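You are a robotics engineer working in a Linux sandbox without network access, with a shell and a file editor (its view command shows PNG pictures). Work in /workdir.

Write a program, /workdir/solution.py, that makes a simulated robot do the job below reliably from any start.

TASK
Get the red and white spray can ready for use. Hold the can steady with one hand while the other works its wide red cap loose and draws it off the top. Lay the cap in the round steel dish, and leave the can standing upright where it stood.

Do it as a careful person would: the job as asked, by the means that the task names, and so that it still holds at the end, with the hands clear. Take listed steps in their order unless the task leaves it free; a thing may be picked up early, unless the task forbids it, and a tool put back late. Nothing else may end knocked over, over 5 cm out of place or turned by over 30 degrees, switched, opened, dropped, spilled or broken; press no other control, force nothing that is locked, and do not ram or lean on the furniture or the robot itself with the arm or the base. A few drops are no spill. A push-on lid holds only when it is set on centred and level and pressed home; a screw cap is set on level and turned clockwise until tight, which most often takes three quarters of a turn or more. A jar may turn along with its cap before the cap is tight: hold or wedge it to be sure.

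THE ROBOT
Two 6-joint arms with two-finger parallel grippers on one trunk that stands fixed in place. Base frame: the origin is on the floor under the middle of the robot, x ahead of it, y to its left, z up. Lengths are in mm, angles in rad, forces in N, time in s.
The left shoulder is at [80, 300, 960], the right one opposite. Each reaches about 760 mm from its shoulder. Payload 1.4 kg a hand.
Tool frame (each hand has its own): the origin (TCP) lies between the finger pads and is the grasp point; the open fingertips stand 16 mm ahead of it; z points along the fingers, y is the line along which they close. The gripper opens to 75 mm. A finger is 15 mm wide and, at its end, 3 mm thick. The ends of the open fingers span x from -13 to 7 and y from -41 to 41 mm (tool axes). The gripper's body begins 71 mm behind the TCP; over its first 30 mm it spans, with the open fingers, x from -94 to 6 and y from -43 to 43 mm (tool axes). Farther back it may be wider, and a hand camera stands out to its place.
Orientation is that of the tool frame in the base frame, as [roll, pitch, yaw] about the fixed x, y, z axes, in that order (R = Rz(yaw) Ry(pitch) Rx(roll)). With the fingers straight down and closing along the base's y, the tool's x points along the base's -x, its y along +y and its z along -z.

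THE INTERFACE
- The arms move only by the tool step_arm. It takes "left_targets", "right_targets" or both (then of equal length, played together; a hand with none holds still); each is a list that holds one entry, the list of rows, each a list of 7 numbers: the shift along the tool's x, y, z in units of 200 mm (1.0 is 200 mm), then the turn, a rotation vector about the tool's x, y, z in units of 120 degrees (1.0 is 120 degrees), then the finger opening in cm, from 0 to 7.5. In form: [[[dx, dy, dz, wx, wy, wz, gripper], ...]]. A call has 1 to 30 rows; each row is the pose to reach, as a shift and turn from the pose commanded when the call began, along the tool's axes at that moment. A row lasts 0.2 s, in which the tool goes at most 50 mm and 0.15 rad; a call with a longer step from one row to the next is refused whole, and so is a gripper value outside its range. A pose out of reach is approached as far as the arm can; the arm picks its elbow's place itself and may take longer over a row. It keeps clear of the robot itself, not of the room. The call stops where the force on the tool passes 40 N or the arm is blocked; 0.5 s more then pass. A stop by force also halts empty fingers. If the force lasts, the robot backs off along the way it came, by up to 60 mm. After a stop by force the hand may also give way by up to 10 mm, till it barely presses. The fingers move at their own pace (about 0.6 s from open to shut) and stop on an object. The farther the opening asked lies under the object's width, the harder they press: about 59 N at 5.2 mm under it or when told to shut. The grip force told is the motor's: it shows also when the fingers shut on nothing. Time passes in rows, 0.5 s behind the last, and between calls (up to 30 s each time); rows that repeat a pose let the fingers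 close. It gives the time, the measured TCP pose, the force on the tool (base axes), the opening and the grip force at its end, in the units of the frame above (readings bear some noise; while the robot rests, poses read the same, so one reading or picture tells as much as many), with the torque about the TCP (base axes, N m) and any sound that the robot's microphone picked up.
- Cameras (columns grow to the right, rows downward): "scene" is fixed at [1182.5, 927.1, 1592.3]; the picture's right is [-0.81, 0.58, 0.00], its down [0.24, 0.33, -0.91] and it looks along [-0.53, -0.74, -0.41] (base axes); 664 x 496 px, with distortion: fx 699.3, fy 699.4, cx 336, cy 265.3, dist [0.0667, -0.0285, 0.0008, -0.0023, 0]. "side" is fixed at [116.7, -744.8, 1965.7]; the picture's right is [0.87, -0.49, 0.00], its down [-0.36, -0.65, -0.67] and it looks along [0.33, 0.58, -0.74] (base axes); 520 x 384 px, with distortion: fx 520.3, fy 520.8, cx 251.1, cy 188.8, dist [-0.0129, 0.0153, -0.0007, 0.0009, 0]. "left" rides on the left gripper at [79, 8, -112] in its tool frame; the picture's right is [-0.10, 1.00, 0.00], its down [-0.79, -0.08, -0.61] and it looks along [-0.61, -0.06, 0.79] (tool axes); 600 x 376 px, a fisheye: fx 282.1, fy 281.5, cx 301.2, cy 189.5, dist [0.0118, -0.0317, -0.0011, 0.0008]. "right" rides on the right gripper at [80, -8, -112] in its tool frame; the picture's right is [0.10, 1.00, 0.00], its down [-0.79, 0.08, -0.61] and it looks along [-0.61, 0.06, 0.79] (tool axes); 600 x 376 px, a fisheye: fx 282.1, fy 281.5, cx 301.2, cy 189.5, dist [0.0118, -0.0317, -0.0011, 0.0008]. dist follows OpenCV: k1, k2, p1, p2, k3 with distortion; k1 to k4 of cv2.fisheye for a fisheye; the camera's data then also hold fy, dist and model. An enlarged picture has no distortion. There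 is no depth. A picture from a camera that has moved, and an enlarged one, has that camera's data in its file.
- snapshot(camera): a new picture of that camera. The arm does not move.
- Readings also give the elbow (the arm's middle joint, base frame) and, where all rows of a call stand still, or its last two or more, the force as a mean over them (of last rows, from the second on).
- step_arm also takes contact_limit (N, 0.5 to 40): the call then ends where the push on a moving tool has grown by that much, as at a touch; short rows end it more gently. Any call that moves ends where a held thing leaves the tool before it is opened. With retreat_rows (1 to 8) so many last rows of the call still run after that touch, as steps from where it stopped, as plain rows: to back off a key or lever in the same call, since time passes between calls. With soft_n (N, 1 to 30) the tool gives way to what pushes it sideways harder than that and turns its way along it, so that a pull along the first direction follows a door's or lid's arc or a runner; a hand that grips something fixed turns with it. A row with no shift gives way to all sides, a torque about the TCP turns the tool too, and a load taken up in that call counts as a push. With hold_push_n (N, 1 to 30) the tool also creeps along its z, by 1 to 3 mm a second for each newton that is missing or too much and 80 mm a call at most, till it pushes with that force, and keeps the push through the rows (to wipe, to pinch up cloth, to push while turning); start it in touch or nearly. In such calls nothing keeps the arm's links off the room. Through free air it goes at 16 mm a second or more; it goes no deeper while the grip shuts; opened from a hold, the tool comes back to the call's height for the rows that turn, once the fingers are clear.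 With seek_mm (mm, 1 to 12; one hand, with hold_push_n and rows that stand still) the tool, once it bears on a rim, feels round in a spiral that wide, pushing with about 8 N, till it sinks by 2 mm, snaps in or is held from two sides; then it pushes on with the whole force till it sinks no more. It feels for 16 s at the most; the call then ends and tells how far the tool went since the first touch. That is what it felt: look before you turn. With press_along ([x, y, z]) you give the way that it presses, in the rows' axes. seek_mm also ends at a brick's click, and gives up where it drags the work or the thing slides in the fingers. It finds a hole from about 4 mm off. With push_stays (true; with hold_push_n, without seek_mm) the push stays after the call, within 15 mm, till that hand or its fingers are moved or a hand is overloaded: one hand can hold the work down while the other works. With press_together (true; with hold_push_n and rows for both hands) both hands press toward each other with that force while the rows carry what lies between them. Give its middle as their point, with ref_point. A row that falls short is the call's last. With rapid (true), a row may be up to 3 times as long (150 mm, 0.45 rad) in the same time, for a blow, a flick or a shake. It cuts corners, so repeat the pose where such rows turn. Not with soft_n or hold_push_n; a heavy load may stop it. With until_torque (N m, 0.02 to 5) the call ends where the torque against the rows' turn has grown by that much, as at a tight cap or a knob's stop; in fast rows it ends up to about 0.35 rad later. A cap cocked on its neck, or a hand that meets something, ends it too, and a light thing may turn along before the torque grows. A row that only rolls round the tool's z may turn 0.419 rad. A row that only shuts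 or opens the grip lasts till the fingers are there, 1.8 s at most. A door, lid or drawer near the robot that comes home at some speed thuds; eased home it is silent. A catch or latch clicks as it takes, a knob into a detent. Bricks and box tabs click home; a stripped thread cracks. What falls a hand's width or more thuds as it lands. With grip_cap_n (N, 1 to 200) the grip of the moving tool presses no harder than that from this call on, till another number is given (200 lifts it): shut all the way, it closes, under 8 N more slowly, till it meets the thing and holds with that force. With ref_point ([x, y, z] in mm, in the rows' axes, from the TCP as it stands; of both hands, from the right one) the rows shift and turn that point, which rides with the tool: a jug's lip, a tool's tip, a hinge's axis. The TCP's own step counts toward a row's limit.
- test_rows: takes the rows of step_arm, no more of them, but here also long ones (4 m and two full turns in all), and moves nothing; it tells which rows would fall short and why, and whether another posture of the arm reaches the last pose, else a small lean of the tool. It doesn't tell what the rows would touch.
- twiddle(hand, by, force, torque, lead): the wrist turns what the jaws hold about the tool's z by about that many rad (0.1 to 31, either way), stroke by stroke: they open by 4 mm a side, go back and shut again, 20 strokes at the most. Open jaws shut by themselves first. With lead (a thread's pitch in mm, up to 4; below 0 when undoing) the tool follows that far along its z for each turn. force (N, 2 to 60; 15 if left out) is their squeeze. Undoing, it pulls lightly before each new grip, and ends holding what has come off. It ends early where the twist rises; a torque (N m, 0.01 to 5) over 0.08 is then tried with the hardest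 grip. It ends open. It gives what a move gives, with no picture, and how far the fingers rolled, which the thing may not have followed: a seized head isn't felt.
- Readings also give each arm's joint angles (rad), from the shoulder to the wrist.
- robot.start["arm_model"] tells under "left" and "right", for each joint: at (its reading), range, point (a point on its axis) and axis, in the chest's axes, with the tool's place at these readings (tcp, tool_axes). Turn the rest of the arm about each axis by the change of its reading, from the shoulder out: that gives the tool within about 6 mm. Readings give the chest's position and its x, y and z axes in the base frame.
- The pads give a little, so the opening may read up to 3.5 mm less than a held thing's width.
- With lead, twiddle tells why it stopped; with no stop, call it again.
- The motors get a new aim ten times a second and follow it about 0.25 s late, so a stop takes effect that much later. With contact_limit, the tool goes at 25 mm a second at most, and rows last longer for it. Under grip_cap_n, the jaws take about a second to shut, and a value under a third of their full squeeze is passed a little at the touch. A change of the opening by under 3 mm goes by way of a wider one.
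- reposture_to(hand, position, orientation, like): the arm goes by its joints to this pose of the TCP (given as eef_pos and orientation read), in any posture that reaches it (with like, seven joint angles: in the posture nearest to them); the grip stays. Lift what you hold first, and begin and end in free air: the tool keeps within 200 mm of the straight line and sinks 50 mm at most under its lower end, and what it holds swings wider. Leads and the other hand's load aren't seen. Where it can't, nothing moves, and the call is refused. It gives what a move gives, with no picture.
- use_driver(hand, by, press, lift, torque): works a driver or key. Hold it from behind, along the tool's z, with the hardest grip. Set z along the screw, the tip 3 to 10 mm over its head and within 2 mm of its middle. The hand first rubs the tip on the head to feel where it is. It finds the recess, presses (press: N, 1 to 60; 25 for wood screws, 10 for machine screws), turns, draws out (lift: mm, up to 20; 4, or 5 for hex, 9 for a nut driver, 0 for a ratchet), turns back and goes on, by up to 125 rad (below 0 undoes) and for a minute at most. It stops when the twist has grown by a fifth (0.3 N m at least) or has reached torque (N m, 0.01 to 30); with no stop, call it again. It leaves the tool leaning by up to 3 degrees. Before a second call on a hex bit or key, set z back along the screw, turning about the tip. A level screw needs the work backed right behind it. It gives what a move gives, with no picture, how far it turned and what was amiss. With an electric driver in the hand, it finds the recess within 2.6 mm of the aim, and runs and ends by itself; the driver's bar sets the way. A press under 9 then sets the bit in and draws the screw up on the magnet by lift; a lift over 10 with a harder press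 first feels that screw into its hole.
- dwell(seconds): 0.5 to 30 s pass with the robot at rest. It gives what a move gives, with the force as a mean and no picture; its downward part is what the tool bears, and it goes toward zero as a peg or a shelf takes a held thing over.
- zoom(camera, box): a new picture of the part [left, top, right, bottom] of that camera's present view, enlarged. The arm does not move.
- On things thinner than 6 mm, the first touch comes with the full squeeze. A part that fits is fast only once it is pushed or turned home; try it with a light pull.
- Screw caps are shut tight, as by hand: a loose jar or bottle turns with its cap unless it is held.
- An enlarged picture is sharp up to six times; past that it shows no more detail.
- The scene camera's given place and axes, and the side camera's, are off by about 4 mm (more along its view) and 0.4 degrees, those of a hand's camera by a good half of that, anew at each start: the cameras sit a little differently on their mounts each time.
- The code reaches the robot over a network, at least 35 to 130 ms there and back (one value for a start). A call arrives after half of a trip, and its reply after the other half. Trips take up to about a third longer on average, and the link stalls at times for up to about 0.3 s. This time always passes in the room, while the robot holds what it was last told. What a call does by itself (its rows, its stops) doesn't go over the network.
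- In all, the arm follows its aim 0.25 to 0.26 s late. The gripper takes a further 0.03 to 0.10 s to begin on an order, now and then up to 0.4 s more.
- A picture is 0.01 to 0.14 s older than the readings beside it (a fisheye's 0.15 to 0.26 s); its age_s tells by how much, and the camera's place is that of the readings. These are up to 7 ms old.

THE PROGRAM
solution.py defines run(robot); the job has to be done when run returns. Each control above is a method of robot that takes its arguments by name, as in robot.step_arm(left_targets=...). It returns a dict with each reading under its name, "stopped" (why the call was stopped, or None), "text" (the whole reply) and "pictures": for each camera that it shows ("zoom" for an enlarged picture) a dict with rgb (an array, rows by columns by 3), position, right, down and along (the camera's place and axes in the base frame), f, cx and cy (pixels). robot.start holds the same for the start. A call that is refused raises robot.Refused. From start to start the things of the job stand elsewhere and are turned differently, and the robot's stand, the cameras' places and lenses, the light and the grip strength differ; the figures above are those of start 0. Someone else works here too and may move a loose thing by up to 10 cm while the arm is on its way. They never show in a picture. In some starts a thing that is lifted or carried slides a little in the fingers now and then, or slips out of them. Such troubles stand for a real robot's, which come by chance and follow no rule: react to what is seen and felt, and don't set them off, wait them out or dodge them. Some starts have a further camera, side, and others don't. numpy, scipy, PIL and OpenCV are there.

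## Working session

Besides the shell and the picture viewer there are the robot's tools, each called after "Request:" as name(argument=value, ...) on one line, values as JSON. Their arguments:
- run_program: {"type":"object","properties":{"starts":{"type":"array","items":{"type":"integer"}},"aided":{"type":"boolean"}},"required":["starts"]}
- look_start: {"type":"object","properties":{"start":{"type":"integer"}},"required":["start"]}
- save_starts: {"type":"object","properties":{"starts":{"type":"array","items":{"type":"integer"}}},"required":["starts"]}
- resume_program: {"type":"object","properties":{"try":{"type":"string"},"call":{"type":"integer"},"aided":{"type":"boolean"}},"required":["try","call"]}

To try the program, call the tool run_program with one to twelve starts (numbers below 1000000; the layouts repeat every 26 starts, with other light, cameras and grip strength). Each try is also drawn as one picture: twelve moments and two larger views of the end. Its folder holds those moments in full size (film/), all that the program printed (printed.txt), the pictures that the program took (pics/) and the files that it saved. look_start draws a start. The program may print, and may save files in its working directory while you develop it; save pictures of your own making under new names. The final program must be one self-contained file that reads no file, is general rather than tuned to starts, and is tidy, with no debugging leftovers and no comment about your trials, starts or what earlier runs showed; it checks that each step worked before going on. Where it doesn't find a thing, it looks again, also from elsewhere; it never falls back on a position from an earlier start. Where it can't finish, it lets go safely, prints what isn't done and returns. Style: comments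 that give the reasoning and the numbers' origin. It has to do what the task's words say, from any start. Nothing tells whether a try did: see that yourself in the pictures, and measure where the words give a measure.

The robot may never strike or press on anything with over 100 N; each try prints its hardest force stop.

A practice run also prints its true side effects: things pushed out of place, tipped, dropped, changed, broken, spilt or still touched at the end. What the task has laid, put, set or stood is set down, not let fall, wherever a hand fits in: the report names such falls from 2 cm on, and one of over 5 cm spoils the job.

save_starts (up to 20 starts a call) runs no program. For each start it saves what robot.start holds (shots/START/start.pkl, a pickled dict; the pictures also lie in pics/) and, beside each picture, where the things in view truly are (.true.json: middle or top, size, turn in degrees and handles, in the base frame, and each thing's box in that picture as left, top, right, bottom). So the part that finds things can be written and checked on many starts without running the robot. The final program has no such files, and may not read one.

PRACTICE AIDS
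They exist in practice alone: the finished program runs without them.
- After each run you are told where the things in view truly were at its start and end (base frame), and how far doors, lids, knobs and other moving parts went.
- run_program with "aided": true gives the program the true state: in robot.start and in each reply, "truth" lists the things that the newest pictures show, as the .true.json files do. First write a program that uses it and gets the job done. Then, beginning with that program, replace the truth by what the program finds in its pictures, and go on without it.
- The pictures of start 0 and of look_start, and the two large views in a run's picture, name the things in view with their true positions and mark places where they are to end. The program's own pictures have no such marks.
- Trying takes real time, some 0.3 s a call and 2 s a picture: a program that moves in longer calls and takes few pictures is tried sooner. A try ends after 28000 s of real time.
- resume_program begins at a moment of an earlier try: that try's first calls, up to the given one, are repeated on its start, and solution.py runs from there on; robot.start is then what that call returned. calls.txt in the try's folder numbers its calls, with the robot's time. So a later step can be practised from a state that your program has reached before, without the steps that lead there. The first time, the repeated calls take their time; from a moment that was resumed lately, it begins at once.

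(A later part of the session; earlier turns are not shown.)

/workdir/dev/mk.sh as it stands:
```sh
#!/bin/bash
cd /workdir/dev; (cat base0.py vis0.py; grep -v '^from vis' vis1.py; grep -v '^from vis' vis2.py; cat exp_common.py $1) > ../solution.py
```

```bash
cd /workdir/src && cat c_arms.py d_job.py dbg.py mk.sh
```

```text
# ---------------------------------------------------------------------------------------------
# Moving
# ---------------------------------------------------------------------------------------------

OPEN, SHUT = 7.5, 0.0
# From the arm model: the wrist axes cross at this point of the tool frame, 74 beyond the end
# of the forearm; the shoulder's hinge is 20 off its upright axis; the two long links make 516.
WRIST = np.array([-44.0, 0.0, -166.0])
WRIST_LINK, SHOULDER_OFFSET, ARM_LENGTH = 74.0, 20.0, 516.0
# N m per rad, fitted to how far the hand gives under a known pull: about 8 mm and 1 degree a N.
JOINT_STIFFNESS = {0: 80.0, 1: 80.0, 3: 80.0, 4: 40.0, 5: 10.0, 6: 10.0}
# Lower corners of the hand camera in the tool frame: the lowest part of a level hand.
CAMERA_CORNERS = np.array([[99.0, 0.0, -120.0], [85.0, 0.0, -102.0]])


class Hand:
    """One arm: where it is read to be, where it truly is, and where it was told to be."""

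    def __init__(self, rig, name):
        self.rig, self.name = rig, name
        self.model = rig.robot.start["arm_model"][name]
        self.shoulder = np.array(self.model["point"][0]) * [1, 1, 0] + rig.reading["chest position"]
        self.error = np.eye(4)      # the true tool frame within the read one, learnt by looking
        self.aim = self.read_pose
        self.opening = OPEN

    @property
    def read_pose(self):
        axes = Rotation.from_euler("xyz", self.rig.reading[self.name + "_orientation"])
        return make_pose(self.rig.reading[self.name + "_eef_pos"], axes.as_matrix())

    @property
    def pose(self):
        return self.read_pose @ self.error

    @property
    def position(self):
        return self.pose[:3, 3]

    @property
    def holds(self):
        """Can and cap are both 66 wide; the pads give up to 3.5."""
        return self.opening == SHUT and 58 < self.rig.reading[self.name + "_width"] < 70

    def correct(self, motion):
        """Learn that the hand truly is where `motion` takes the pose believed so far."""
        self.error = np.linalg.inv(self.read_pose) @ motion @ self.pose

    def slack(self, pose):
        """How much farther the arm could stretch at a pose; below zero it is out of reach."""
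        wrist = apply(pose, WRIST) - self.shoulder
        outward = level(heading(wrist))
        link = unit(outward * (pose[:3, 2] @ outward) + UP * pose[2, 2])
        return ARM_LENGTH - np.linalg.norm(wrist - WRIST_LINK * link - SHOULDER_OFFSET * outward)

    def give(self):
        """Shift and turn of the aim that add 1 N upward at the TCP and no other load."""
        angles, chain, axes, points = self.rig.reading[self.name + "_joint angles"], np.eye(4), [], []
        for joint in JOINT_STIFFNESS:
            axis, point = (np.array(self.model[key][joint], float) for key in ("axis", "point"))
            axes.append(chain[:3, :3] @ axis)
            points.append(apply(chain, point))
            chain = chain @ turning(axis * (angles[joint] - self.model["at"][joint]), point)
        levers = np.cross(axes, apply(chain, np.array(self.model["tcp"])) - np.array(points))
        turns = levers[:, 2] / 1000 / list(JOINT_STIFFNESS.values())
        return turns @ levers, turns @ np.array(axes)

    def loaded_aim(self, force, aim=None):
        """The aim at which a hand that cannot move bears upward with `force` more."""
        aim = self.aim if aim is None else aim
        shift, turn = self.give()
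        return shifted(turning(force * turn, aim[:3, 3]) @ aim, force * shift)

    def move(self, target, speed=150.0, within=None):
        """Go straight to a true pose; with `within`, correct until the TCP is that near.

        The soft joints rest off their aim, so the aim is moved by what is still missing.
        """
        for attempt in range(5 if within else 1):
            now, wanted = self.read_pose, target @ np.linalg.inv(self.error)
            shift = wanted[:3, 3] - now[:3, 3]
            if attempt:
                miss = np.linalg.norm(shift)
                if miss < within:
                    break
                shift *= min(1, 15 / miss)      # a blocked hand shall not lean on anything
            axes = wanted[:3, :3] @ now[:3, :3].T @ self.aim[:3, :3]
            self.rig.step({self: make_pose(self.aim[:3, 3] + shift, axes)}, speed)
        DBG('move', self, target)
        if within and np.linalg.norm(self.position - target[:3, 3]) > within + 7:
            raise Trouble(f"the {self.name} hand did not get to its place")

    def set_jaws(self, opening):
        self.opening = opening
        self.rig.step({self: self.aim}, rest=3)
        DBG('jaws', self)


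class Rig:
    """The robot: its newest readings, its hands and its cameras."""

    def __init__(self, robot):
        self.robot, self.reading = robot, robot.start
        self.left, self.right = Hand(self, "left"), Hand(self, "right")
        self.fixed_cameras = [c for c in ("side", "scene") if c in robot.start["pictures"]]

    def step(self, aims, speed=150.0, rest=1):
        """Take the hands' aims in a straight line to new ones."""
        changes = {}
        for hand, aim in aims.items():
            change = np.linalg.inv(hand.aim) @ aim
            changes[hand] = (change[:3, 3], Rotation.from_matrix(change[:3, :3]).as_rotvec())
        # A row lasts 0.2 s and may hold 50 mm and 0.15 rad; 0.12 rad leaves room for rounding.
        count = max(max(np.linalg.norm(shift) / (0.2 * speed), np.linalg.norm(turn) / 0.12)
                    for shift, turn in changes.values())
        count = int(np.clip(np.ceil(count), 1, 30 - rest))
        parts = [k / count for k in range(1, count + 1)] + [1.0] * rest
        targets = {hand.name + "_targets":
                   [[[*(part * shift / 200), *(part * turn / (120 * DEG)), hand.opening]
                     for part in parts]] for hand, (shift, turn) in changes.items()}
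        self.reading = self.robot.step_arm(**targets)
        stopped = self.reading["stopped"]
        for hand, aim in aims.items():
            hand.aim = hand.read_pose if stopped else aim
        if stopped:
            raise Trouble(f"a move was stopped ({stopped})")

    def view(self, hand):
        """A picture from a hand's camera, placed where the hand is believed to be."""
        view = View(self.robot.snapshot(camera=hand.name)["pictures"][hand.name])
        view.pose = hand.pose @ np.linalg.inv(hand.read_pose) @ view.pose
        return view

    def fixed_view(self, camera):
        return View(self.robot.snapshot(camera=camera)["pictures"][camera])


# ---------------------------------------------------------------------------------------------
# The job
# ---------------------------------------------------------------------------------------------

# The right hand. Steeper than 18 degrees its body would meet the cap. At 10 degrees its camera
# hangs 77 under the TCP and its fingers stand 97 over it.
HOLD_PITCH = 10 * DEG
CARRY_HEIGHT = 100.0    # on the label, with the camera 23 clear of the bench
HOLD_HEIGHT = 42.0      # the fingers then end some 20 under those of the left hand
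HOLD_DEPTH = 3.0        # the TCP goes this far past the can's axis, where the pads are wider
CARRY_LIFT = 12.0       # from so low a can that slips stays standing
# The left hand.
CAP_GRIP = 162.0        # on the cap's upper half, which keeps the hand high over the dish
CAP_SHORT = 3.0         # the TCP stays this far before the cap's axis, for the sake of reach
CAP_DRAW = 50.0         # the nozzle stands 31 up into the cap
CAP_LAID = DISH_FLOOR + CAP_GRIP - CAP_BOTTOM   # the TCP's height with the cap flat in the dish
HANDS_APART = 80 * DEG  # seen from above; the two grippers then clear each other
LAST_LOOK = 30.0        # from here the fingertips are still 7 clear of the can
DISH_SCORE = 0.47       # the dish scores 0.5 to 0.85, the best of the clutter up to 0.45


def dish_clearance(spot, azimuth, dish):
    """Gap between the dish and the can with the right hand's fingers and camera."""
    ahead, aside = level(azimuth), np.cross(UP, level(azimuth))
    parts = [(0, 0, CAN_RADIUS), (-5, 38, 10), (-5, -38, 10), (-45, 48, 13), (-45, -48, 13),
             (-125, 0, 20)]
    return min(np.linalg.norm((spot + a * ahead + b * aside - dish)[:2]) - radius
               for a, b, radius in parts) - DISH_RADIUS


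def camera_drop(pitch):
    """How far a hand's camera hangs under its TCP."""
    return (CAMERA_CORNERS @ [np.cos(pitch), 0, np.sin(pitch)]).max()


class Job:
    def __init__(self, robot):
        self.rig = Rig(robot)
        self.left, self.right = self.rig.left, self.rig.right
        # Places are those that the right hand finds; the other cameras are matched to it.
        self.can = self.dish = self.edge = None
        self.home = None                # the can's own place and the hand's azimuth there
        self.camera_offsets = {}
        self.last_sight = {}
        self.rests = {}

    # ---- looking ----

    def rough_can(self):
        """The can by the fixed cameras, to within 40, anywhere in the arms' reach."""
        for camera in self.rig.fixed_cameras:
            found = find_can(self.rig.fixed_view(camera), np.array([650, 0, BENCH]), (220, 450, 0))
            if found:
                return found[0]
        return None

    def rough_dish(self, match_to_can=False):
        """Renew the dish's place by the fixed cameras, if one of them sees it."""
        for camera in self.rig.fixed_cameras:
            view = self.rig.fixed_view(camera)
            found = match_to_can and find_can(view, self.can, (54, 54, 0))
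            if found:
                self.camera_offsets[camera] = self.can - found[0]
            dish, score = find_dish(view, (self.edge + 150, 50), (130, 400))
            if score > DISH_SCORE:
                dish = dish + self.camera_offsets.get(camera, 0)
                DBG('rough dish', dish, self.dish)
                if self.dish is None or np.linalg.norm(dish - self.dish) > 30:
                    self.dish = dish
                return

    def sight_can(self, hand, window=(120, 120, 54)):
        """Look at the can and learn from it how the hand truly stands. Gives the view and foot.

        The can stands upright on the bench, which tells the hand's lean and height. It also
        stands still, so its bearing from two places tells the hand's heading. These errors arise
        mostly in the wrist, so the hand is turned about that.
        """
        view = self.rig.view(hand)
        found = find_can(view, self.can, window)
        if not found:
            return view, None
        foot, axis = found
        wrist = apply(hand.pose, WRIST)
        motion = turning(np.cross(axis, UP), wrist)
        eye, bearing = apply(motion, view.position), motion[:3, :3] @ (foot - view.position)
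        if hand in self.last_sight:
            earlier_eye, earlier_bearing = self.last_sight[hand]
            went, seemed = (eye - earlier_eye)[:2], (earlier_bearing - bearing)[:2]
            error = heading(went) - heading(seemed)
            DBG('yaw', error / DEG, went, seemed)
            if np.linalg.norm(went) > 40 and np.linalg.norm(went - seemed) < 0.15 * np.linalg.norm(went):
                motion = turning(error * UP, wrist) @ motion
        motion = shifted(motion, UP * (BENCH - apply(motion, foot)[2]))
        if hand is self.left:
            motion = shifted(motion, self.can - apply(motion, foot))
        hand.correct(motion)
        view.pose, foot = motion @ view.pose, apply(motion, foot)
        self.last_sight[hand] = (view.position.copy(), foot - view.position)
        DBG('sight', hand, foot, hand.error[:3, 3], Rotation.from_matrix(hand.error[:3, :3]).as_rotvec() / DEG)
        return view, foot

    def survey(self):
        """From above and before the can, measure it, the bench's edge and the dish."""
        right = self.right
        for turn in (0, 15 * DEG, -15 * DEG):
            azimuth = heading(self.can - right.shoulder) + turn
            right.move(facing(self.can, azimuth, 220, 180, 52 * DEG))
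            self.last_sight.clear()
            view, foot = self.sight_can(right, (150, 150, 54))
            edge = foot is not None and find_edge(view, foot)
            if edge:
                break
            rough = self.rough_can() if foot is None else foot
            self.can = self.can if rough is None else rough
        else:
            raise Trouble("the can or the bench's edge could not be found")
        # The robot stands square to the bench, so any slant of the edge is the hand's.
        motion = turning(-edge[1] * UP, apply(right.pose, WRIST))
        right.correct(motion)
        view.pose, self.can = motion @ view.pose, apply(motion, foot)
        self.last_sight[right] = (view.position.copy(), self.can - view.position)
        self.edge = self.can[0] - edge[0]
        dish, score = find_dish(view, (self.edge + 150, self.can[1] + 100), (130, 400))
        self.dish = dish if score > DISH_SCORE else None
        if self.dish is None:
            self.rough_dish(match_to_can=True)
        if self.dish is None:
            raise Trouble("the dish could not be found")
        DBG('survey', self.can, self.edge, self.dish)

    # ---- planning ----

    def cap_pitch(self, spot, azimuth):
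        """The left hand's pitch at the cap, or None. Flatter reaches farther."""
        for pitch in np.radians([15, 10, 5]):
            if self.left.slack(facing(spot, azimuth, 0, CAP_GRIP + CAP_DRAW, pitch)) > 12:
                return pitch
        return None

    def route(self, start, goal):
        """The stops (spot, azimuth) of a way round the dish, and its least gap to the dish."""
        corner = np.array([min(start[0][0], goal[0][0]), max(start, goal, key=lambda s: s[0][0])[0][1], BENCH])
        options = []
        for stops in ([goal], [(corner, (start[1] + goal[1]) / 2), goal]):
            gap = min(dish_clearance(a[0] + part * (b[0] - a[0]), a[1] + part * (b[1] - a[1]), self.dish)
                      for a, b in zip([start] + stops, stops) for part in np.linspace(0.1, 1, 10))
            options.append((stops, gap))
        return max(options, key=lambda option: min(option[1], 30))

    def choose_spot(self, start_azimuth=None):
        """The nearest spot at which both hands can work, and the right hand's azimuth there."""
        spots = [self.can] if start_azimuth is None else []
        spots += list(grid((self.edge + 62, self.can[1] + 120, BENCH), (16, 220, 0), 8))
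        options = []
        for spot in spots:
            for azimuth in np.radians([30, 20, 40, 10]):
                # The camera's front, 115 behind the TCP and 24 wide, must miss the edge by 18.
                overhang = (self.edge - spot[0] + (115 - HOLD_DEPTH) * np.cos(azimuth)
                            - 12 * np.sin(azimuth))
                pitch = self.cap_pitch(spot, azimuth - HANDS_APART)
                reach = self.right.slack(facing(spot, azimuth, 0, CARRY_HEIGHT + 30, HOLD_PITCH))
                if overhang < 18 or pitch is None or reach < 10:
                    continue
                # In mm of way: carrying at all, a flat left hand, and a can near the edge cost extra.
                cost = 10 * (15 - pitch / DEG) + abs(azimuth / DEG - 30)
                if spot is not self.can:
                    cost += 100 + np.linalg.norm(spot - self.can) + 3 * max(0, self.edge + 60 - spot[0])
                options.append((cost, spot, azimuth))
        best = (np.inf, None, None)
        if start_azimuth is None:
            start_azimuth = heading(self.can - self.right.shoulder)
        for cost, spot, azimuth in sorted(options, key=lambda option: option[0]):
            if cost > best[0]:
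                break
            start = (self.can, azimuth if spot is self.can else start_azimuth)
            gap = self.route(start, (spot, azimuth))[1]
            cost += 10 * max(0, 25 - gap)
            if gap > 8 and cost < best[0]:
                best = (cost, spot, azimuth)
        DBG('plan', best)
        if best[1] is None:
            raise Trouble("there is no free spot at which both hands reach the can")
        return best[1:]

    # ---- the can ----

    def hold_pose(self, spot, azimuth, height, short=-HOLD_DEPTH):
        return facing(spot, azimuth, short, height, HOLD_PITCH)

    def close_in(self, azimuth):
        """Bring the open right hand round the can. False if the can is not where it was."""
        for short, height, within in ((110, CARRY_HEIGHT + 20, None), (LAST_LOOK, CARRY_HEIGHT, 3)):
            self.right.move(self.hold_pose(self.can, azimuth, height, short), within=within)
            _, foot = self.sight_can(self.right)
            if foot is None or np.linalg.norm(foot - self.can) > 22:
                self.right.move(self.hold_pose(self.can, azimuth, CARRY_HEIGHT + 40, 200))
                self.can = self.can if foot is None else foot
                return False
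            self.edge += foot[0] - self.can[0]
            self.dish = self.dish + foot - self.can
            self.can = foot
        self.right.move(self.hold_pose(self.can, azimuth, CARRY_HEIGHT, LAST_LOOK - 5), within=1.5)
        self.right.move(self.hold_pose(self.can, azimuth, CARRY_HEIGHT), speed=50, within=3)
        return True

    def grip(self, hand):
        hand.set_jaws(SHUT)
        if not hand.holds:
            raise Trouble(f"the {hand.name} hand's grip missed")

    def set_down(self, hand, lowest, firm):
        """Sink until the aim has gone `firm` farther than the hand, or the TCP is at `lowest`."""
        excess = 0.0
        while excess < firm and hand.position[2] > lowest:
            before = hand.position[2]
            self.rig.step({hand: shifted(hand.aim, -8 * UP)}, speed=40)
            excess += 8 - (before - hand.position[2])
            DBG('down', hand, excess)
        return excess

    def carry_can(self, start_azimuth, spot, azimuth):
        """With the open hand round the can: lift it, stand it at a spot, and open again."""
        right = self.right
        stops, gap = self.route((self.can, start_azimuth), (spot, azimuth))
        if gap < 0:
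            raise Trouble("the dish is in the can's way")
        self.grip(right)
        self.rig.step({right: right.loaded_aim(2.5)})
        DBG('load', right)
        height = CARRY_HEIGHT + CARRY_LIFT
        right.move(self.hold_pose(self.can, start_azimuth, height), speed=60, within=3)
        for stop in stops:
            right.move(self.hold_pose(*stop, height), speed=100, within=3)
        self.set_down(right, BENCH + CARRY_HEIGHT - 15, 30)
        right.set_jaws(OPEN)
        self.can = spot

    def hold_can(self):
        """Get the right hand to hold the can low down, at a spot where the left can work."""
        for _ in range(4):
            self.survey()
            spot, azimuth = self.choose_spot()
            stays = spot is self.can
            start_azimuth = azimuth if stays else heading(self.can - self.right.shoulder)
            if self.close_in(start_azimuth):
                break
        else:
            raise Trouble("the can could not be reached")
        if not stays:
            self.home = (self.can, start_azimuth)
            self.rough_dish(match_to_can=True)
            spot, azimuth = self.choose_spot(start_azimuth)
            self.carry_can(start_azimuth, spot, azimuth)
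        self.azimuth = azimuth
        self.right.move(self.hold_pose(self.can, azimuth, HOLD_HEIGHT), speed=60, within=3)
        self.grip(self.right)

    def stand_can_back(self):
        right = self.right
        right.set_jaws(OPEN)
        azimuth = self.azimuth
        right.move(self.hold_pose(self.can, azimuth, CARRY_HEIGHT), speed=60, within=3)
        if self.home:
            self.carry_can(azimuth, *self.home)
            azimuth = self.home[1]
        right.move(self.hold_pose(self.can, azimuth, CARRY_HEIGHT + 5, 50), speed=60)
        self.rig.view(right)
        right.move(self.hold_pose(self.can, azimuth, CARRY_HEIGHT + 20, 110))
        self.rig.view(right)
        right.move(facing(self.can, azimuth, 220, 180, 52 * DEG))
        self.rig.view(right)

    # ---- the cap ----

    def take_cap(self):
        left, right = self.left, self.right
        azimuth = self.azimuth - HANDS_APART
        pitch = self.grip_pitch = self.cap_pitch(self.can, azimuth) or 5 * DEG
        self.last_sight.clear()
        for short, height, within in ((150, CAP_GRIP + 25, None), (85, CAP_GRIP, None), (LAST_LOOK, CAP_GRIP, 3)):
            left.move(facing(self.can, azimuth, short, height, pitch + (5 * DEG if short > 100 else 0)), within=within)
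            if self.sight_can(left, (54, 54, 54))[1] is None:
                raise Trouble("the left hand does not see the cap")
        left.move(facing(self.can, azimuth, LAST_LOOK - 5, CAP_GRIP, pitch), within=1.5)
        left.move(facing(self.can, azimuth, CAP_SHORT, CAP_GRIP, pitch), speed=50, within=2.5)
        self.grip(left)

        left_aim, right_aim = left.aim, right.aim
        apart = left.position[2] - right.position[2]
        for count, force in enumerate(np.arange(1.5, 25, 1.5)):
            twisted = turning((-1) ** count * 6 * DEG * UP, left_aim[:3, 3]) @ left_aim
            self.rig.step({left: left.loaded_aim(force, twisted),
                           right: right.loaded_aim(-force, right_aim)}, speed=40)
            DBG('pull', force, left, right)
            if left.position[2] - right.position[2] > apart + 12:
                break
        else:
            raise Trouble("the cap does not come loose")
        self.rig.step({right: right_aim})
        left.move(facing(self.can, azimuth, CAP_SHORT, CAP_GRIP + CAP_DRAW, pitch), speed=60, within=5)
        if not (left.holds and right.holds):
            raise Trouble("the cap slipped")

    def laying(self):
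        """TCP's spot, azimuth, pitch and lowest height for laying the cap in the dish.

        At 26 degrees the camera stays 10 over the bench while the cap lies on the dish's floor.
        For a far dish the hand is flatter and uses the near side, up to 24 of the 29 to spare.
        """
        natural = heading(self.dish - self.left.shoulder)
        options = []
        for azimuth in natural - np.radians([0, 6, 12, 18, 24]):
            for short in (0, 8, 16, 24):
                spot = self.dish - (short + CAP_SHORT) * level(azimuth)
                # The gripper is 122 wide, and passes the can on its way.
                behind = np.clip((self.can - spot) @ level(azimuth), -200, 0)
                gap = np.linalg.norm(self.can - spot - behind * level(azimuth)) - CAN_RADIUS - 61
                for pitch in np.radians(np.arange(26, 8, -2)):
                    lowest = max(CAP_LAID - 5, camera_drop(pitch) + 5)
                    if self.left.slack(facing(spot, azimuth, 0, lowest + 5, pitch)) > 1:
                        cost = 26 - pitch / DEG + short / 8 + max(0, 20 - gap) / 2
                        options.append((cost, spot, azimuth, pitch, lowest))
                        break
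        if not options:
            raise Trouble("the dish is out of the left hand's reach")
        return min(options, key=lambda option: option[0])[1:]

    def before_dish(self, azimuth, height, pitch):
        """The left hand's pose 110 before the dish, or as near as it reaches."""
        poses = [facing(self.dish, azimuth, short, height, pitch) for short in range(110, 260, 10)]
        return next((pose for pose in poses if self.left.slack(pose) > 8), poses[-1])

    def lay_cap(self):
        left = self.left
        self.rough_dish()
        for _ in range(3):
            azimuth = self.laying()[1]
            left.move(self.before_dish(azimuth, CAP_GRIP + CAP_DRAW, self.grip_pitch + 5 * DEG), speed=120)
            left.move(self.before_dish(azimuth, 135, 35 * DEG), speed=120)
            dish, score = find_dish(self.rig.view(left), self.dish, (110, 110), np.arange(-16, 17, 4))
            if score < DISH_SCORE:
                self.rough_dish()
                continue
            left.correct(make_pose(UP * (BENCH - dish[2]), np.eye(3)))
            moved = np.linalg.norm((dish - self.dish)[:2])
            self.dish = np.r_[dish[:2], BENCH]
            if moved < 40:
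                break
        else:
            raise Trouble("the dish could not be found")
        spot, azimuth, pitch, lowest = self.laying()
        DBG('laying', spot, azimuth / DEG, pitch / DEG, lowest)
        poses = [facing(spot, azimuth, 0, 100, pitch - flatter * DEG) for flatter in range(0, 12, 2)]
        over = next((pose for pose in poses if left.slack(pose) > 3), poses[-1])
        left.move(over, speed=100, within=4)
        left.move(facing(spot, azimuth, 0, max(CAP_LAID + 22, lowest + 4), pitch), speed=50)
        excess = self.set_down(left, BENCH + lowest + 4, 7)
        self.rig.step({left: shifted(left.aim, max(excess, 0) * UP)})
        self.rig.view(left)
        left.set_jaws(OPEN)
        left.move(shifted(over, 10 * UP - 8 * level(azimuth)), speed=60)
        left.move(self.before_dish(azimuth, 135, 35 * DEG))
        self.rig.view(left)
        left.move(self.rests[left])

    def work(self):
        self.can = self.rough_can()
        # Up from under the bench's edge, a little backward so that the fingers clear it.
        self.rests = {h: facing(np.r_[h.position[0] - 20, h.shoulder[1]], 0, 0, 150, 55 * DEG) for h in (self.left, self.right)}
        self.rig.step(self.rests)
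        self.hold_can()
        self.take_cap()
        self.lay_cap()
        self.stand_can_back()
        self.rig.fixed_view('scene')


def run(robot):
    job = Job(robot)
    try:
        job.work()
    except Trouble as trouble:
        DBG('TROUBLE', trouble)
        print("Not done:", trouble)

import pickle, traceback
_LOG=open('log.txt','w'); np.set_printoptions(precision=2,suppress=True,linewidth=200)
def _ang(P):
    z=P[:3,2]; az=heading(z); p=-np.arcsin(z[2]); M=facing(np.zeros(3),az,0,0,p)[:3,:3].T@P[:3,:3]
    return np.round(np.array([az,p,np.arctan2(M[1,0],M[0,0])])/DEG,1)
def _f(x):
    if isinstance(x,Hand):
        r=x.rig.reading
        return 't%.0f %s %s %s w%.1f F%s lead%s'%(r['time'],x.name[0],np.round(x.position,1),_ang(x.pose),r[x.name+'_width'],np.round(r[x.name+'_ft_force']).astype(int),np.round(x.aim[:3,3]-x.read_pose[:3,3]).astype(int))
    if isinstance(x,np.ndarray) and x.shape==(4,4): return '-> %s %s'%(np.round(x[:3,3],1),_ang(x))
    if isinstance(x,(float,np.floating)): return '%.2f'%x
    if isinstance(x,(tuple,list)): return '('+' '.join(_f(y) for y in x)+')'
    return str(x)
def DBG(*a): print(' '.join(' '.join(_f(x) for x in a).split()).replace('[ ','['),file=_LOG,flush=True)
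class _Spy:
    def __init__(s,r): s._r=r; s._k=0; s.start=r.start; s.Refused=r.Refused
    def step_arm(s,**kw):
        r=s._r.step_arm(**kw)
        x=[l for l in r['text'].split('\n') if 'sound' in l or 'short' in l or 'heard' in l]
        if r['stopped'] or x: DBG('!!',r['stopped'],x)
        return r
    def snapshot(s,**kw):
        r=s._r.snapshot(**kw); s._k+=1; pickle.dump(r,open('s%02d_%s.pkl'%(s._k,kw['camera']),'wb'))
        DBG('snap',s._k,kw['camera'],[(x['name'][:5],x.get('centre'),x.get('tilt')) for x in r.get('truth',[]) if x['name'] in('lid','penetrating oil can','steel parts dish')])
        return r
    def __getattr__(s,n): return getattr(s._r,n)
_run=run
def run(robot):
    try: _run(_Spy(robot))
    except Exception: DBG(traceback.format_exc()); raise
#!/bin/bash
cd /workdir/src; cat a_head.py b_vision.py c_arms.py ${1:-d_job.py} dbg.py > ../solution.py
```

```bash
cd /workdir/src && cat lib.py t_plan.py t_over.py t_dish.py; cat ../dev/showp.py ../dev/kin.py; ls ../runs ../dev
```

```text
import sys,glob,pickle; sys.path.insert(0,'/workdir/dev')
from mont import montage
QUIET=[False]
def DBG(*a):
    if not QUIET[0]: print('   ',*[np.round(x,2) if isinstance(x,(float,np.ndarray,np.floating)) else x for x in a])
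for _f in ('a_head','b_vision','c_arms'): exec(open('/workdir/src/%s.py'%_f).read())
np.set_printoptions(precision=2,suppress=True,linewidth=200)
EDGE=dict(zip(range(26),[580,530,480,530,530,480,480,480,530,580,530,530,480,530,480,480,530,480,530,580,580,530,530,530,530,580]))
def tru(rep,name):
    for x in rep.get('truth',[]):
        if x['name']==name: return np.array(x['centre'],float)
exec(open('lib.py').read()); exec(open('d_job.py').read()); import kin,time
QUIET[0]=True
class Rb: pass
for i in range(26):
    r=Rb(); r.start=kin.start(i); T=kin.truth(i); j=Job(r)
    d=T.get('steel parts dish') or T['parts dish']; j.dish=np.r_[np.array(d.get('centre',d.get('top')),float)[:2],BENCH]; j.can=np.r_[T['lid']['centre'][:2],BENCH]; j.edge=EDGE[i]
    t0=time.time()
    try:
        spot,az=j.choose_spot(); a0=heading(j.can-j.right.shoulder); st,gap=j.route((j.can,a0),(spot,az)); c=j.can; j.can=spot
        sp,a,p,lo=j.laying()
        print(i,c[:2],'->',spot[:2],'edge+%.0f az %.0f pitch %.0f stops %d gap %.0f slackR %.0f'%(spot[0]-j.edge,az/DEG,j.cap_pitch(spot,az-HANDS_APART)/DEG,len(st),gap,j.right.slack(j.hold_pose(c,a0,112))),'STAY' if spot is c else '','lay short %.0f az %.0f p %.0f'%(np.linalg.norm(sp-j.dish),a/DEG,p/DEG),'%.1fs'%(time.time()-t0))
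    except Trouble as e: print(i,e)
exec(open('lib.py').read()); import time
ims=[]
for d in sorted(glob.glob('/workdir/runs/012_*')):
    s=int(d.split('start')[1]); r=pickle.load(open(d+'/s01_right.pkl','rb')); v=View(r['pictures']['right']); c=tru(r,'lid')-[0,0,153]
    t0=time.time(); print(s,'true dist',c[0]-EDGE[s%26])
    foot,axis=find_can(v,c,(130,130,54)); t1=time.time()
    M=turning(np.cross(axis,UP),foot); v.pose=M@v.pose; v.pose[2,3]+=BENCH-foot[2]; foot[2]=BENCH
    e=edge_distance(v,foot); print('    err',e-(c[0]-EDGE[s%26]),'t %.1f %.1f'%(t1-t0,time.time()-t1))
    im=r['pictures']['right']['rgb'].copy(); P=can_outline(v,foot,UP)[0]
    for u in v.project(P)[0]: cv2.circle(im,tuple(int(round(x)) for x in u),1,(0,255,0),-1)
    for z,col in ((0,(255,255,0)),(-25,(0,255,255))):
        P=foot+np.array([[-(c[0]-EDGE[s%26]),y,z] for y in range(-220,221,20)])
        for u,ok in zip(*v.project(P)):
            if ok: cv2.circle(im,tuple(int(round(x)) for x in u),1,col,-1)
    ims.append(im[::-1,::-1].copy())
montage(ims,3,'/workdir/pics/g.png',1)
exec(open('lib.py').read()); QUIET[0]=True
ims=[]
for f in sorted(glob.glob('/workdir/runs/012_*/s01_right.pkl'))+sorted(glob.glob('/workdir/runs/013_*/s02_right.pkl')):
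    s=int(f.split('start')[1].split('/')[0]); r=pickle.load(open(f,'rb')); v=View(r['pictures']['right']); c=tru(r,'lid')-[0,0,153]
    foot,axis=find_can(v,c,(130,130,54)); M=turning(np.cross(axis,UP),foot); v.pose=M@v.pose; v.pose[2,3]+=BENCH-foot[2]; foot[2]=BENCH
    e=find_edge(v,foot); v.pose=shifted(turning(-e[1]*UP,foot)@v.pose,c-foot)
    d,sc=find_dish(v,(c[0]-e[0]+150,c[1]+100),(130,400)); t=tru(r,'steel parts dish')
    print(s,'edge err',e[0]-(c[0]-EDGE[s%26]),d,t,round(sc,2))
    im=r['pictures']['right']['rgb'].copy(); P=d+np.array([[74*np.cos(a),74*np.sin(a),42] for a in np.arange(48)/48*6.283])
    for u in v.project(P)[0]: cv2.circle(im,tuple(int(round(x)) for x in u),1,(0,255,0),-1)
    ims.append(im[::-1,::-1][80:330,:330].copy())
montage(ims,5,'/workdir/pics/g.png',1)
import sys,glob,cv2
from mont import *
d=sorted(glob.glob('/workdir/runs/*%s'%sys.argv[1]))[-1]; cols=int(sys.argv[2]); sc=float(sys.argv[3])
fs=sorted(glob.glob(d+'/pics/*.png')); fs=[f for f in fs if not f.split('/')[-1].startswith('000')]
if len(sys.argv)>4: fs=[f for f in fs if any(f.split('/')[-1].startswith(a.zfill(3)) or (not a.isdigit() and a in f.split('/')[-1]) for a in sys.argv[4:])] if sys.argv[4][0]!='-' else fs[int(sys.argv[4]):]
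ims=[]
for f in fs:
    im=cv2.imread(f)[:,:,::-1]
    if 'left' in f.split('/')[-1] or 'right' in f.split('/')[-1]: im=im[::-1,::-1]
    im=im.copy(); 
    if im.shape[0]>376: im=cv2.resize(im,None,fx=376/im.shape[0],fy=376/im.shape[0],interpolation=cv2.INTER_AREA)
    cv2.putText(im,f.split('/')[-1][:-4],(5,20),0,0.6,(255,255,0),2); ims.append(im)
montage(ims,cols,'/workdir/pics/g.png',sc)
import numpy as np, pickle, json
from scipy.spatial.transform import Rotation as Rot
from scipy.optimize import least_squares
class Arm:
    def __init__(s, start, side):
        m=start['arm_model'][side]; s.side=side
        s.at=np.array(m['at']); s.rng=np.array(m['range']); s.pt=np.array(m['point']); s.ax=np.array(m['axis'])
        s.tcp=np.array(m['tcp']); s.R0=np.array(m['tool_axes']).T
        s.chest=np.array(start['chest position'])
        s.idx=[0,1,3,4,5,6]
    def fk(s,q):
        R=np.eye(3); t=np.zeros(3)
        for i in s.idx:
            a=s.ax[i]/np.linalg.norm(s.ax[i])
            Ri=Rot.from_rotvec(a*(q[i]-s.at[i])).as_matrix()
            t=t+R@(s.pt[i]-Ri@s.pt[i]); R=R@Ri
        return R@s.tcp+t+s.chest, R@s.R0
    def ik(s,p,R,q0=None):
        q=np.array(s.at if q0 is None else q0,float)
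        def f(x):
            q[s.idx]=x; pp,RR=s.fk(q)
            return np.r_[pp-p, 300*Rot.from_matrix(RR@R.T).as_rotvec()]
        r=least_squares(f,np.clip(q[s.idx],s.rng[s.idx,0]+1e-3,s.rng[s.idx,1]-1e-3),bounds=(s.rng[s.idx,0],s.rng[s.idx,1]))
        q[s.idx]=r.x
        return q.copy(), np.linalg.norm(r.fun)
def hand_R(az,pitch,roll=0):
    z=np.array([np.cos(az)*np.cos(pitch),np.sin(az)*np.cos(pitch),-np.sin(pitch)])
    y=np.array([-np.sin(az),np.cos(az),0]); x=np.cross(y,z)
    return np.c_[x,y,z]@Rot.from_rotvec([0,0,roll]).as_matrix()
def truth(i):
    d={}
    for c in ('scene','side'):
        for x in json.load(open(f'/workdir/shots/{i}/pics/000_{c}.true.json'))['things']: d[x['name']]=x
    return d
def start(i): return pickle.load(open(f'/workdir/shots/{i}/start.pkl','rb'))
../dev:
E13.py
M13.py
base0.py
canfix.pkl
cmdbot.py
col.py
comp.py
e1.py
e2.py
exp_common.py
grid.py
k1.py
kin.py
mk.sh
mont.py
r1.py
showp.py
t1.py
t2.py
t3.py
t4.py
t5.py
vis0.py
vis1.py
vis2.py
vis3.py

../runs:
003_start36
004_start0
004_start13
004_start14
004_start16
004_start18
004_start19
004_start2
004_start21
004_start27
004_start36
004_start5
004_start7
005_start13
006_start13
007_start13
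008_start13
009_start13
010_start13
011_start13
012_start1
012_start10
012_start20
012_start23
012_start3
012_start4
012_start6
012_start8
013_start1
013_start13
```

```bash
cd /workdir/runs && cat 013_start13/log.txt | cut -c1-220; ls 013_start13 013_start13/pics; cat 013_start13/calls.txt | tail -5
```

```text
snap 1 side ((penet (588.00 -67.00 1021.00) 0) (steel (613.00 168.00 961.00) 0) (lid (588.00 -67.00 1093.00) 0))
can 0.82 0.87 [585.98 -65.66 940. ] [0. -0. 1.] [584. -66. 940.]
move t4 r [383.1 -157. 1122.6] [23.7 51.3 0.1] w74.9 F[-3 -2 -3] lead[1 1 1] -> [385. -155.2 1120. ] [24. 52. 0.]
snap 2 right ((penet (588.00 -67.00 1021.00) 0) (lid (588.00 -67.00 1093.00) 0) (steel (613.00 168.00 961.00) 0))
can 0.96 0.88 [591.39 -62.32 944.19] [0.01 -0.04 1. ] [567.98 -77.66 952. ]
sight t4 r [384. -162.7 1120.5] [21.1 51.8 -3.2] w74.9 F[-3 -2 -3] lead[1 1 1] [593.39 -74.43 940. ] [2.43 -5.56 0.79] [1.58 0.51 -1.26]
edge 0.96 (60.00 0.00)
dish ([546.89 364.07 940. ] 0.51)
survey [593.39 -74.43 940. ] 533.39 [546.89 364.07 940. ]
plan (50.00 [593.39 -74.43 940. ] 0.52)
move t8 r [499.2 -127.6 1066.2] [30.2 9.7 -0.7] w74.9 F[0 1 2] lead[0 -1 -5] -> [498.1 -129.4 1060. ] [30. 10. 0.]
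snap 3 right ((penet (588.00 -67.00 1021.00) 0) (lid (588.00 -67.00 1093.00) 0) (steel (613.00 168.00 961.00) 0))
can 0.79 0.88 [593.78 -77.13 942.47] [0.01 0.02 1. ] [623.39 -56.43 958. ]
yaw 0.36 [131.49 26.64] [129.96 25.48]
sight t8 r [499.1 -125.3 1062.1] [30.7 8.8 0.1] w74.9 F[0 1 2] lead[0 -1 -5] [594.08 -71.81 940. ] [6.29 -3.65 2.54] [1.09 -0.36 -0.52]
move t11 r [568.7 -85.8 1040.1] [30.1 10.1 0.1] w74.9 F[-3 -2 -1] lead[1 2 -2] -> [568.1 -86.8 1040. ] [30. 10. 0.]
snap 4 right ((penet (588.00 -67.00 1021.00) 0) (lid (588.00 -67.00 1093.00) 0) (steel (613.00 168.00 961.00) 0))
can 0.71 0.95 [594.35 -66.78 939.63] [-0.02 -0.02 1. ] [594.08 -65.81 940. ]
yaw 2.05 [65. 37.16] [68.41 35.93]
sight t11 r [564.3 -82.8 1041.4] [32.1 11.8 -0.4] w74.9 F[-3 -2 -1] lead[1 2 -2] [587.24 -65.05 940. ] [5.51 1.27 0.19] [-0.82 1.31 -1.36]
move t14 r [566.7 -76.9 1039.4] [29.8 9.7 -0. ] w74.9 F[1 -1 2] lead[-1 1 -6] -> [565.6 -77.6 1040. ] [30. 10. 0.]
move t16 r [589.9 -63.4 1039.9] [30.2 10.1 0.1] w74.9 F[-4 -3 0] lead[0 3 -3] -> [589.8 -63.6 1040. ] [30. 10. 0.]
move t19 r [589.7 -63. 982. ] [29.8 9.9 -0.1] w74.9 F[-1 0 2] lead[-1 1 -7] -> [589.8 -63.6 982. ] [30. 10. 0.]
jaws t21 r [589.8 -62.7 981.9] [29.8 9.8 0.1] w64.4 F[0 -1 2] lead[-1 1 -7]
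move t24 l [489.6 52.9 1127.8] [-49.1 15. -0.5] w74.9 F[-4 2 -1] lead[1 -4 2] -> [490.8 49.9 1127. ] [-50. 15. 0.]
snap 5 left ((penet (588.00 -68.00 1021.00) 0) (lid (588.00 -68.00 1093.00) 0) (steel (613.00 168.00 961.00) 0))
can 0.82 0.73 [575.81 -75.81 953.02] [-0.02 0.02 1. ] [581.24 -83.05 958. ]
sight t24 l [503.8 60. 1118.7] [-49.1 16.5 -0.4] w74.9 F[-4 2 -1] lead[1 -4 2] [587.24 -65.05 940. ] [7.59 15.42 6.14] [-0.04 1.48 0.1 ]
move t25 l [530.8 -0.5 1102. ] [-50.9 10.3 0.7] w74.9 F[-4 1 -1] lead[3 -3 2] -> [532.6 0.1 1102. ] [-50. 10. 0.]
snap 6 left ((penet (588.00 -68.00 1021.00) 0) (lid (588.00 -68.00 1093.00) 0) (steel (613.00 168.00 961.00) 0))
can 0.75 0.69 [589.03 -61.75 939.79] [0. -0. 1.] [611.24 -83.05 946. ]
yaw 2.72 [35.02 -61.8 ] [32.72 -64.74]
sight t25 l [525.9 -6.4 1102. ] [-48.2 10.1 0.8] w74.9 F[-4 1 -1] lead[3 -3 2] [587.24 -65.05 940. ] [7.3 7.83 7.56] [-2.73 1.37 -0.31]
move t28 l [568.3 -42.2 1102.6] [-49.6 10.1 -0.1] w74.9 F[-4 3 -1] lead[0 -3 -5] -> [568. -42.1 1102. ] [-50. 10. 0.]
snap 7 left ((penet (588.00 -68.00 1021.00) 0) (lid (588.00 -68.00 1093.00) 0) (steel (613.00 168.00 961.00) 0))
can 0.77 0.71 [589.12 -67.2 940.1 ] [-0.01 0.01 1. ] [593.24 -71.05 940. ]
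yaw 0.13 [42.62 -32.86] [43.36 -33.57]
sight t28 l [568.1 -42.1 1103. ] [-49.5 11. -0.1] w74.9 F[-4 3 -1] lead[0 -3 -5] [587.24 -65.05 940. ] [6.92 7.8 7.31] [-2.85 2.31 -0.38]
move t30 l [571.3 -46.7 1101. ] [-50.4 10.1 -0.1] w74.9 F[-4 2 0] lead[2 -2 0] -> [571.2 -45.9 1102. ] [-50. 10. 0.]
move t33 l [585.8 -62.7 1104.2] [-50.1 9.7 0.1] w74.9 F[-3 2 -1] lead[1 -2 -7] -> [585.3 -62.8 1102. ] [-50. 10. 0.]
jaws t34 l [587.5 -61. 1104.7] [-49.6 9.6 0.3] w64.8 F[-2 2 1] lead[-1 -3 -8]
pull 1.50 t36 l [587.7 -61.4 1105.4] [-45. 9.7 0.4] w64.8 F[5 -1 3] lead[-2 -2 5] t36 r [589.5 -62.5 981.9] [30.2 9.5 0.3] w64.4 F[0 0 4] lead[-2 0 -18]
pull 3.00 t37 l [590.4 -60. 1105.8] [-53. 10.2 -0.1] w64.8 F[1 0 -2] lead[-5 -5 17] t37 r [592.1 -64. 981.2] [29. 9.1 0.1] w64.4 F[-3 -2 3] lead[-7 1 -29]
!! None (heard: pop)
pull 4.50 t38 l [587. -63.4 1121.7] [-44.8 7.5 1.2] w65.8 F[6 -3 1] lead[-2 0 14] t38 r [590.6 -60.2 980.7] [30.9 8.8 0.2] w64.4 F[-2 -2 6] lead[-7 -4 -41]
move t42 l [584.8 -62.9 1151.7] [-50.1 10.7 -0.6] w64.8 F[-6 2 -3] lead[3 0 -2] -> [585.3 -62.8 1152. ] [-50. 10. 0.]
snap 8 side ((penet (589.00 -66.00 1021.00) 1) (lid (583.00 -73.00 1140.00) 1) (steel (613.00 168.00 961.00) 0))
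dish ([613.24 168.5 940. ] 0.43)
snap 9 scene ((penet (589.00 -66.00 1021.00) 1) (lid (583.00 -73.00 1140.00) 1) (steel (613.00 168.00 961.00) 0))
dish ([628.24 163.5 940. ] 0.78)
rough dish [628.24 163.5 940. ] [540.74 373.45 940. ]
move t46 l [525.5 187.6 1147.2] [-13.7 15.4 0.6] w64.8 F[6 -1 4] lead[-1 2 3] -> [521.3 189.2 1152. ] [-13.5 15. -0. ]
move t48 l [518.9 190.2 1077.7] [-13.6 34.4 0.3] w64.8 F[-2 0 -2] lead[1 1 0] -> [521.3 189.2 1075. ] [-13.5 35. -0. ]
snap 10 left ((penet (580.00 -64.00 1022.00) 1) (lid (517.00 182.00 1070.00) 23) (steel (613.00 168.00 961.00) 0))
dish ([616.74 174.5 932. ] 0.68)
laying [613.81 175.16 940. ] -12.72 26.00 41.38
move t52 l [611.3 175. 1039.4] [-12.5 26.7 -0.3] w64.8 F[-3 0 0] lead[4 1 0] -> [613.8 175.2 1040. ] [-12.7 26. -0. ]
move t53 l [616.3 175.6 1014.9] [-12.6 25.5 -0.4] w64.8 F[0 0 1] lead[1 1 -7] -> [613.8 175.2 1008. ] [-12.7 26. -0. ]
down t54 l [616.2 175.8 1006.1] [-12.5 25.5 -0.4] w64.8 F[0 0 2] lead[1 1 -6] -0.80
down t55 l [617.4 175.4 1000. ] [-12.5 25.2 -0.4] w64.8 F[0 0 2] lead[0 1 -8] 1.12
down t56 l [619.4 175.2 999.3] [-12.5 24.1 -0.4] w64.8 F[0 0 3] lead[-2 1 -15] 8.38
snap 11 left ((penet (580.00 -65.00 1022.00) 1) (lid (620.00 165.00 983.00) 13) (steel (613.00 168.00 961.00) 0))
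jaws t59 l [617.5 175. 997.2] [-12.6 24.9 -0.4] w74.9 F[-2 1 0] lead[0 1 -5]
move t61 l [606. 177.6 1035.2] [-12.6 27.6 0. ] w74.9 F[0 0 -2] lead[0 1 10] -> [606. 176.9 1050. ] [-12.7 26. -0. ]
move t63 l [512.7 198.8 1085.2] [-12.6 33.9 0.2] w74.9 F[3 -1 1] lead[-3 1 0] -> [509.4 198.7 1075. ] [-12.7 35. 0. ]
snap 12 left ((penet (580.00 -65.00 1021.00) 1) (lid (616.00 169.00 977.00) 0) (steel (613.00 168.00 961.00) 0))
move t65 l [376. 300. 1086.4] [-0.1 55.5 -0.2] w74.9 F[0 -1 -1] lead[-2 1 4] -> [377.6 300.1 1090. ] [0. 55. 0.]
jaws t67 r [587.7 -59.3 976.8] [30.8 10.1 0.2] w74.9 F[-1 0 -1] lead[1 -2 -2]
move t71 r [590.1 -63.8 1039.4] [29.8 10.2 0.1] w74.9 F[1 1 -1] lead[1 -2 16] -> [589.8 -63.6 1040. ] [30. 10. 0.]
move t73 r [547.1 -90.2 1056.7] [29.6 8.7 -0.2] w74.9 F[4 1 0] lead[-2 -1 5] -> [543.9 -90.1 1045. ] [30. 10. 0.]
snap 13 right ((penet (579.00 -64.00 1021.00) 0) (lid (616.00 169.00 977.00) 0) (steel (613.00 168.00 961.00) 0))
move t74 r [492.9 -119.2 1065.6] [29.8 8.8 -0.1] w74.9 F[3 2 0] lead[-2 -2 -1] -> [492. -120.1 1060. ] [30. 10. 0.]
snap 14 right ((penet (579.00 -64.00 1021.00) 0) (lid (616.00 169.00 977.00) 0) (steel (613.00 168.00 961.00) 0))
move t77 r [393.1 -176.2 1119.7] [30.9 52.2 0.7] w74.9 F[-4 -1 -4] lead[1 -1 -1] -> [396.7 -175.1 1120. ] [30. 52. -0.]
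snap 15 right ((penet (579.00 -64.00 1021.00) 0) (lid (616.00 169.00 977.00) 0) (steel (613.00 168.00 961.00) 0))
snap 16 scene ((penet (579.00 -64.00 1021.00) 0) (lid (616.00 169.00 977.00) 0) (steel (613.00 168.00 961.00) 0))
013_start13:
calls.txt
film
film.png
log.txt
pics
printed.txt
s01_side.pkl
s02_right.pkl
s03_right.pkl
s04_right.pkl
s05_left.pkl
s06_left.pkl
s07_left.pkl
s08_side.pkl
s09_scene.pkl
s10_left.pkl
s11_left.pkl
s12_left.pkl
s13_right.pkl
s14_right.pkl
s15_right.pkl
s16_scene.pkl
solution.py

013_start13/pics:
000_left.json
000_left.png
000_right.json
000_right.png
000_scene.json
000_scene.png
000_side.json
000_side.png
001_side.json
001_side.png
004_right.json
004_right.png
007_right.json
007_right.png
010_right.json
010_right.png
021_left.json
021_left.png
024_left.json
024_left.png
027_left.json
027_left.png
042_side.json
042_side.png
043_scene.json
043_scene.png
047_left.json
047_left.png
055_left.json
055_left.png
060_left.json
060_left.png
069_right.json
069_right.png
071_right.json
071_right.png
074_right.json
074_right.png
075_scene.json
075_scene.png
58 74.4 s step_arm
59 74.7 s snapshot
60 77.0 s step_arm
61 77.1 s snapshot
62 77.3 s snapshot
```

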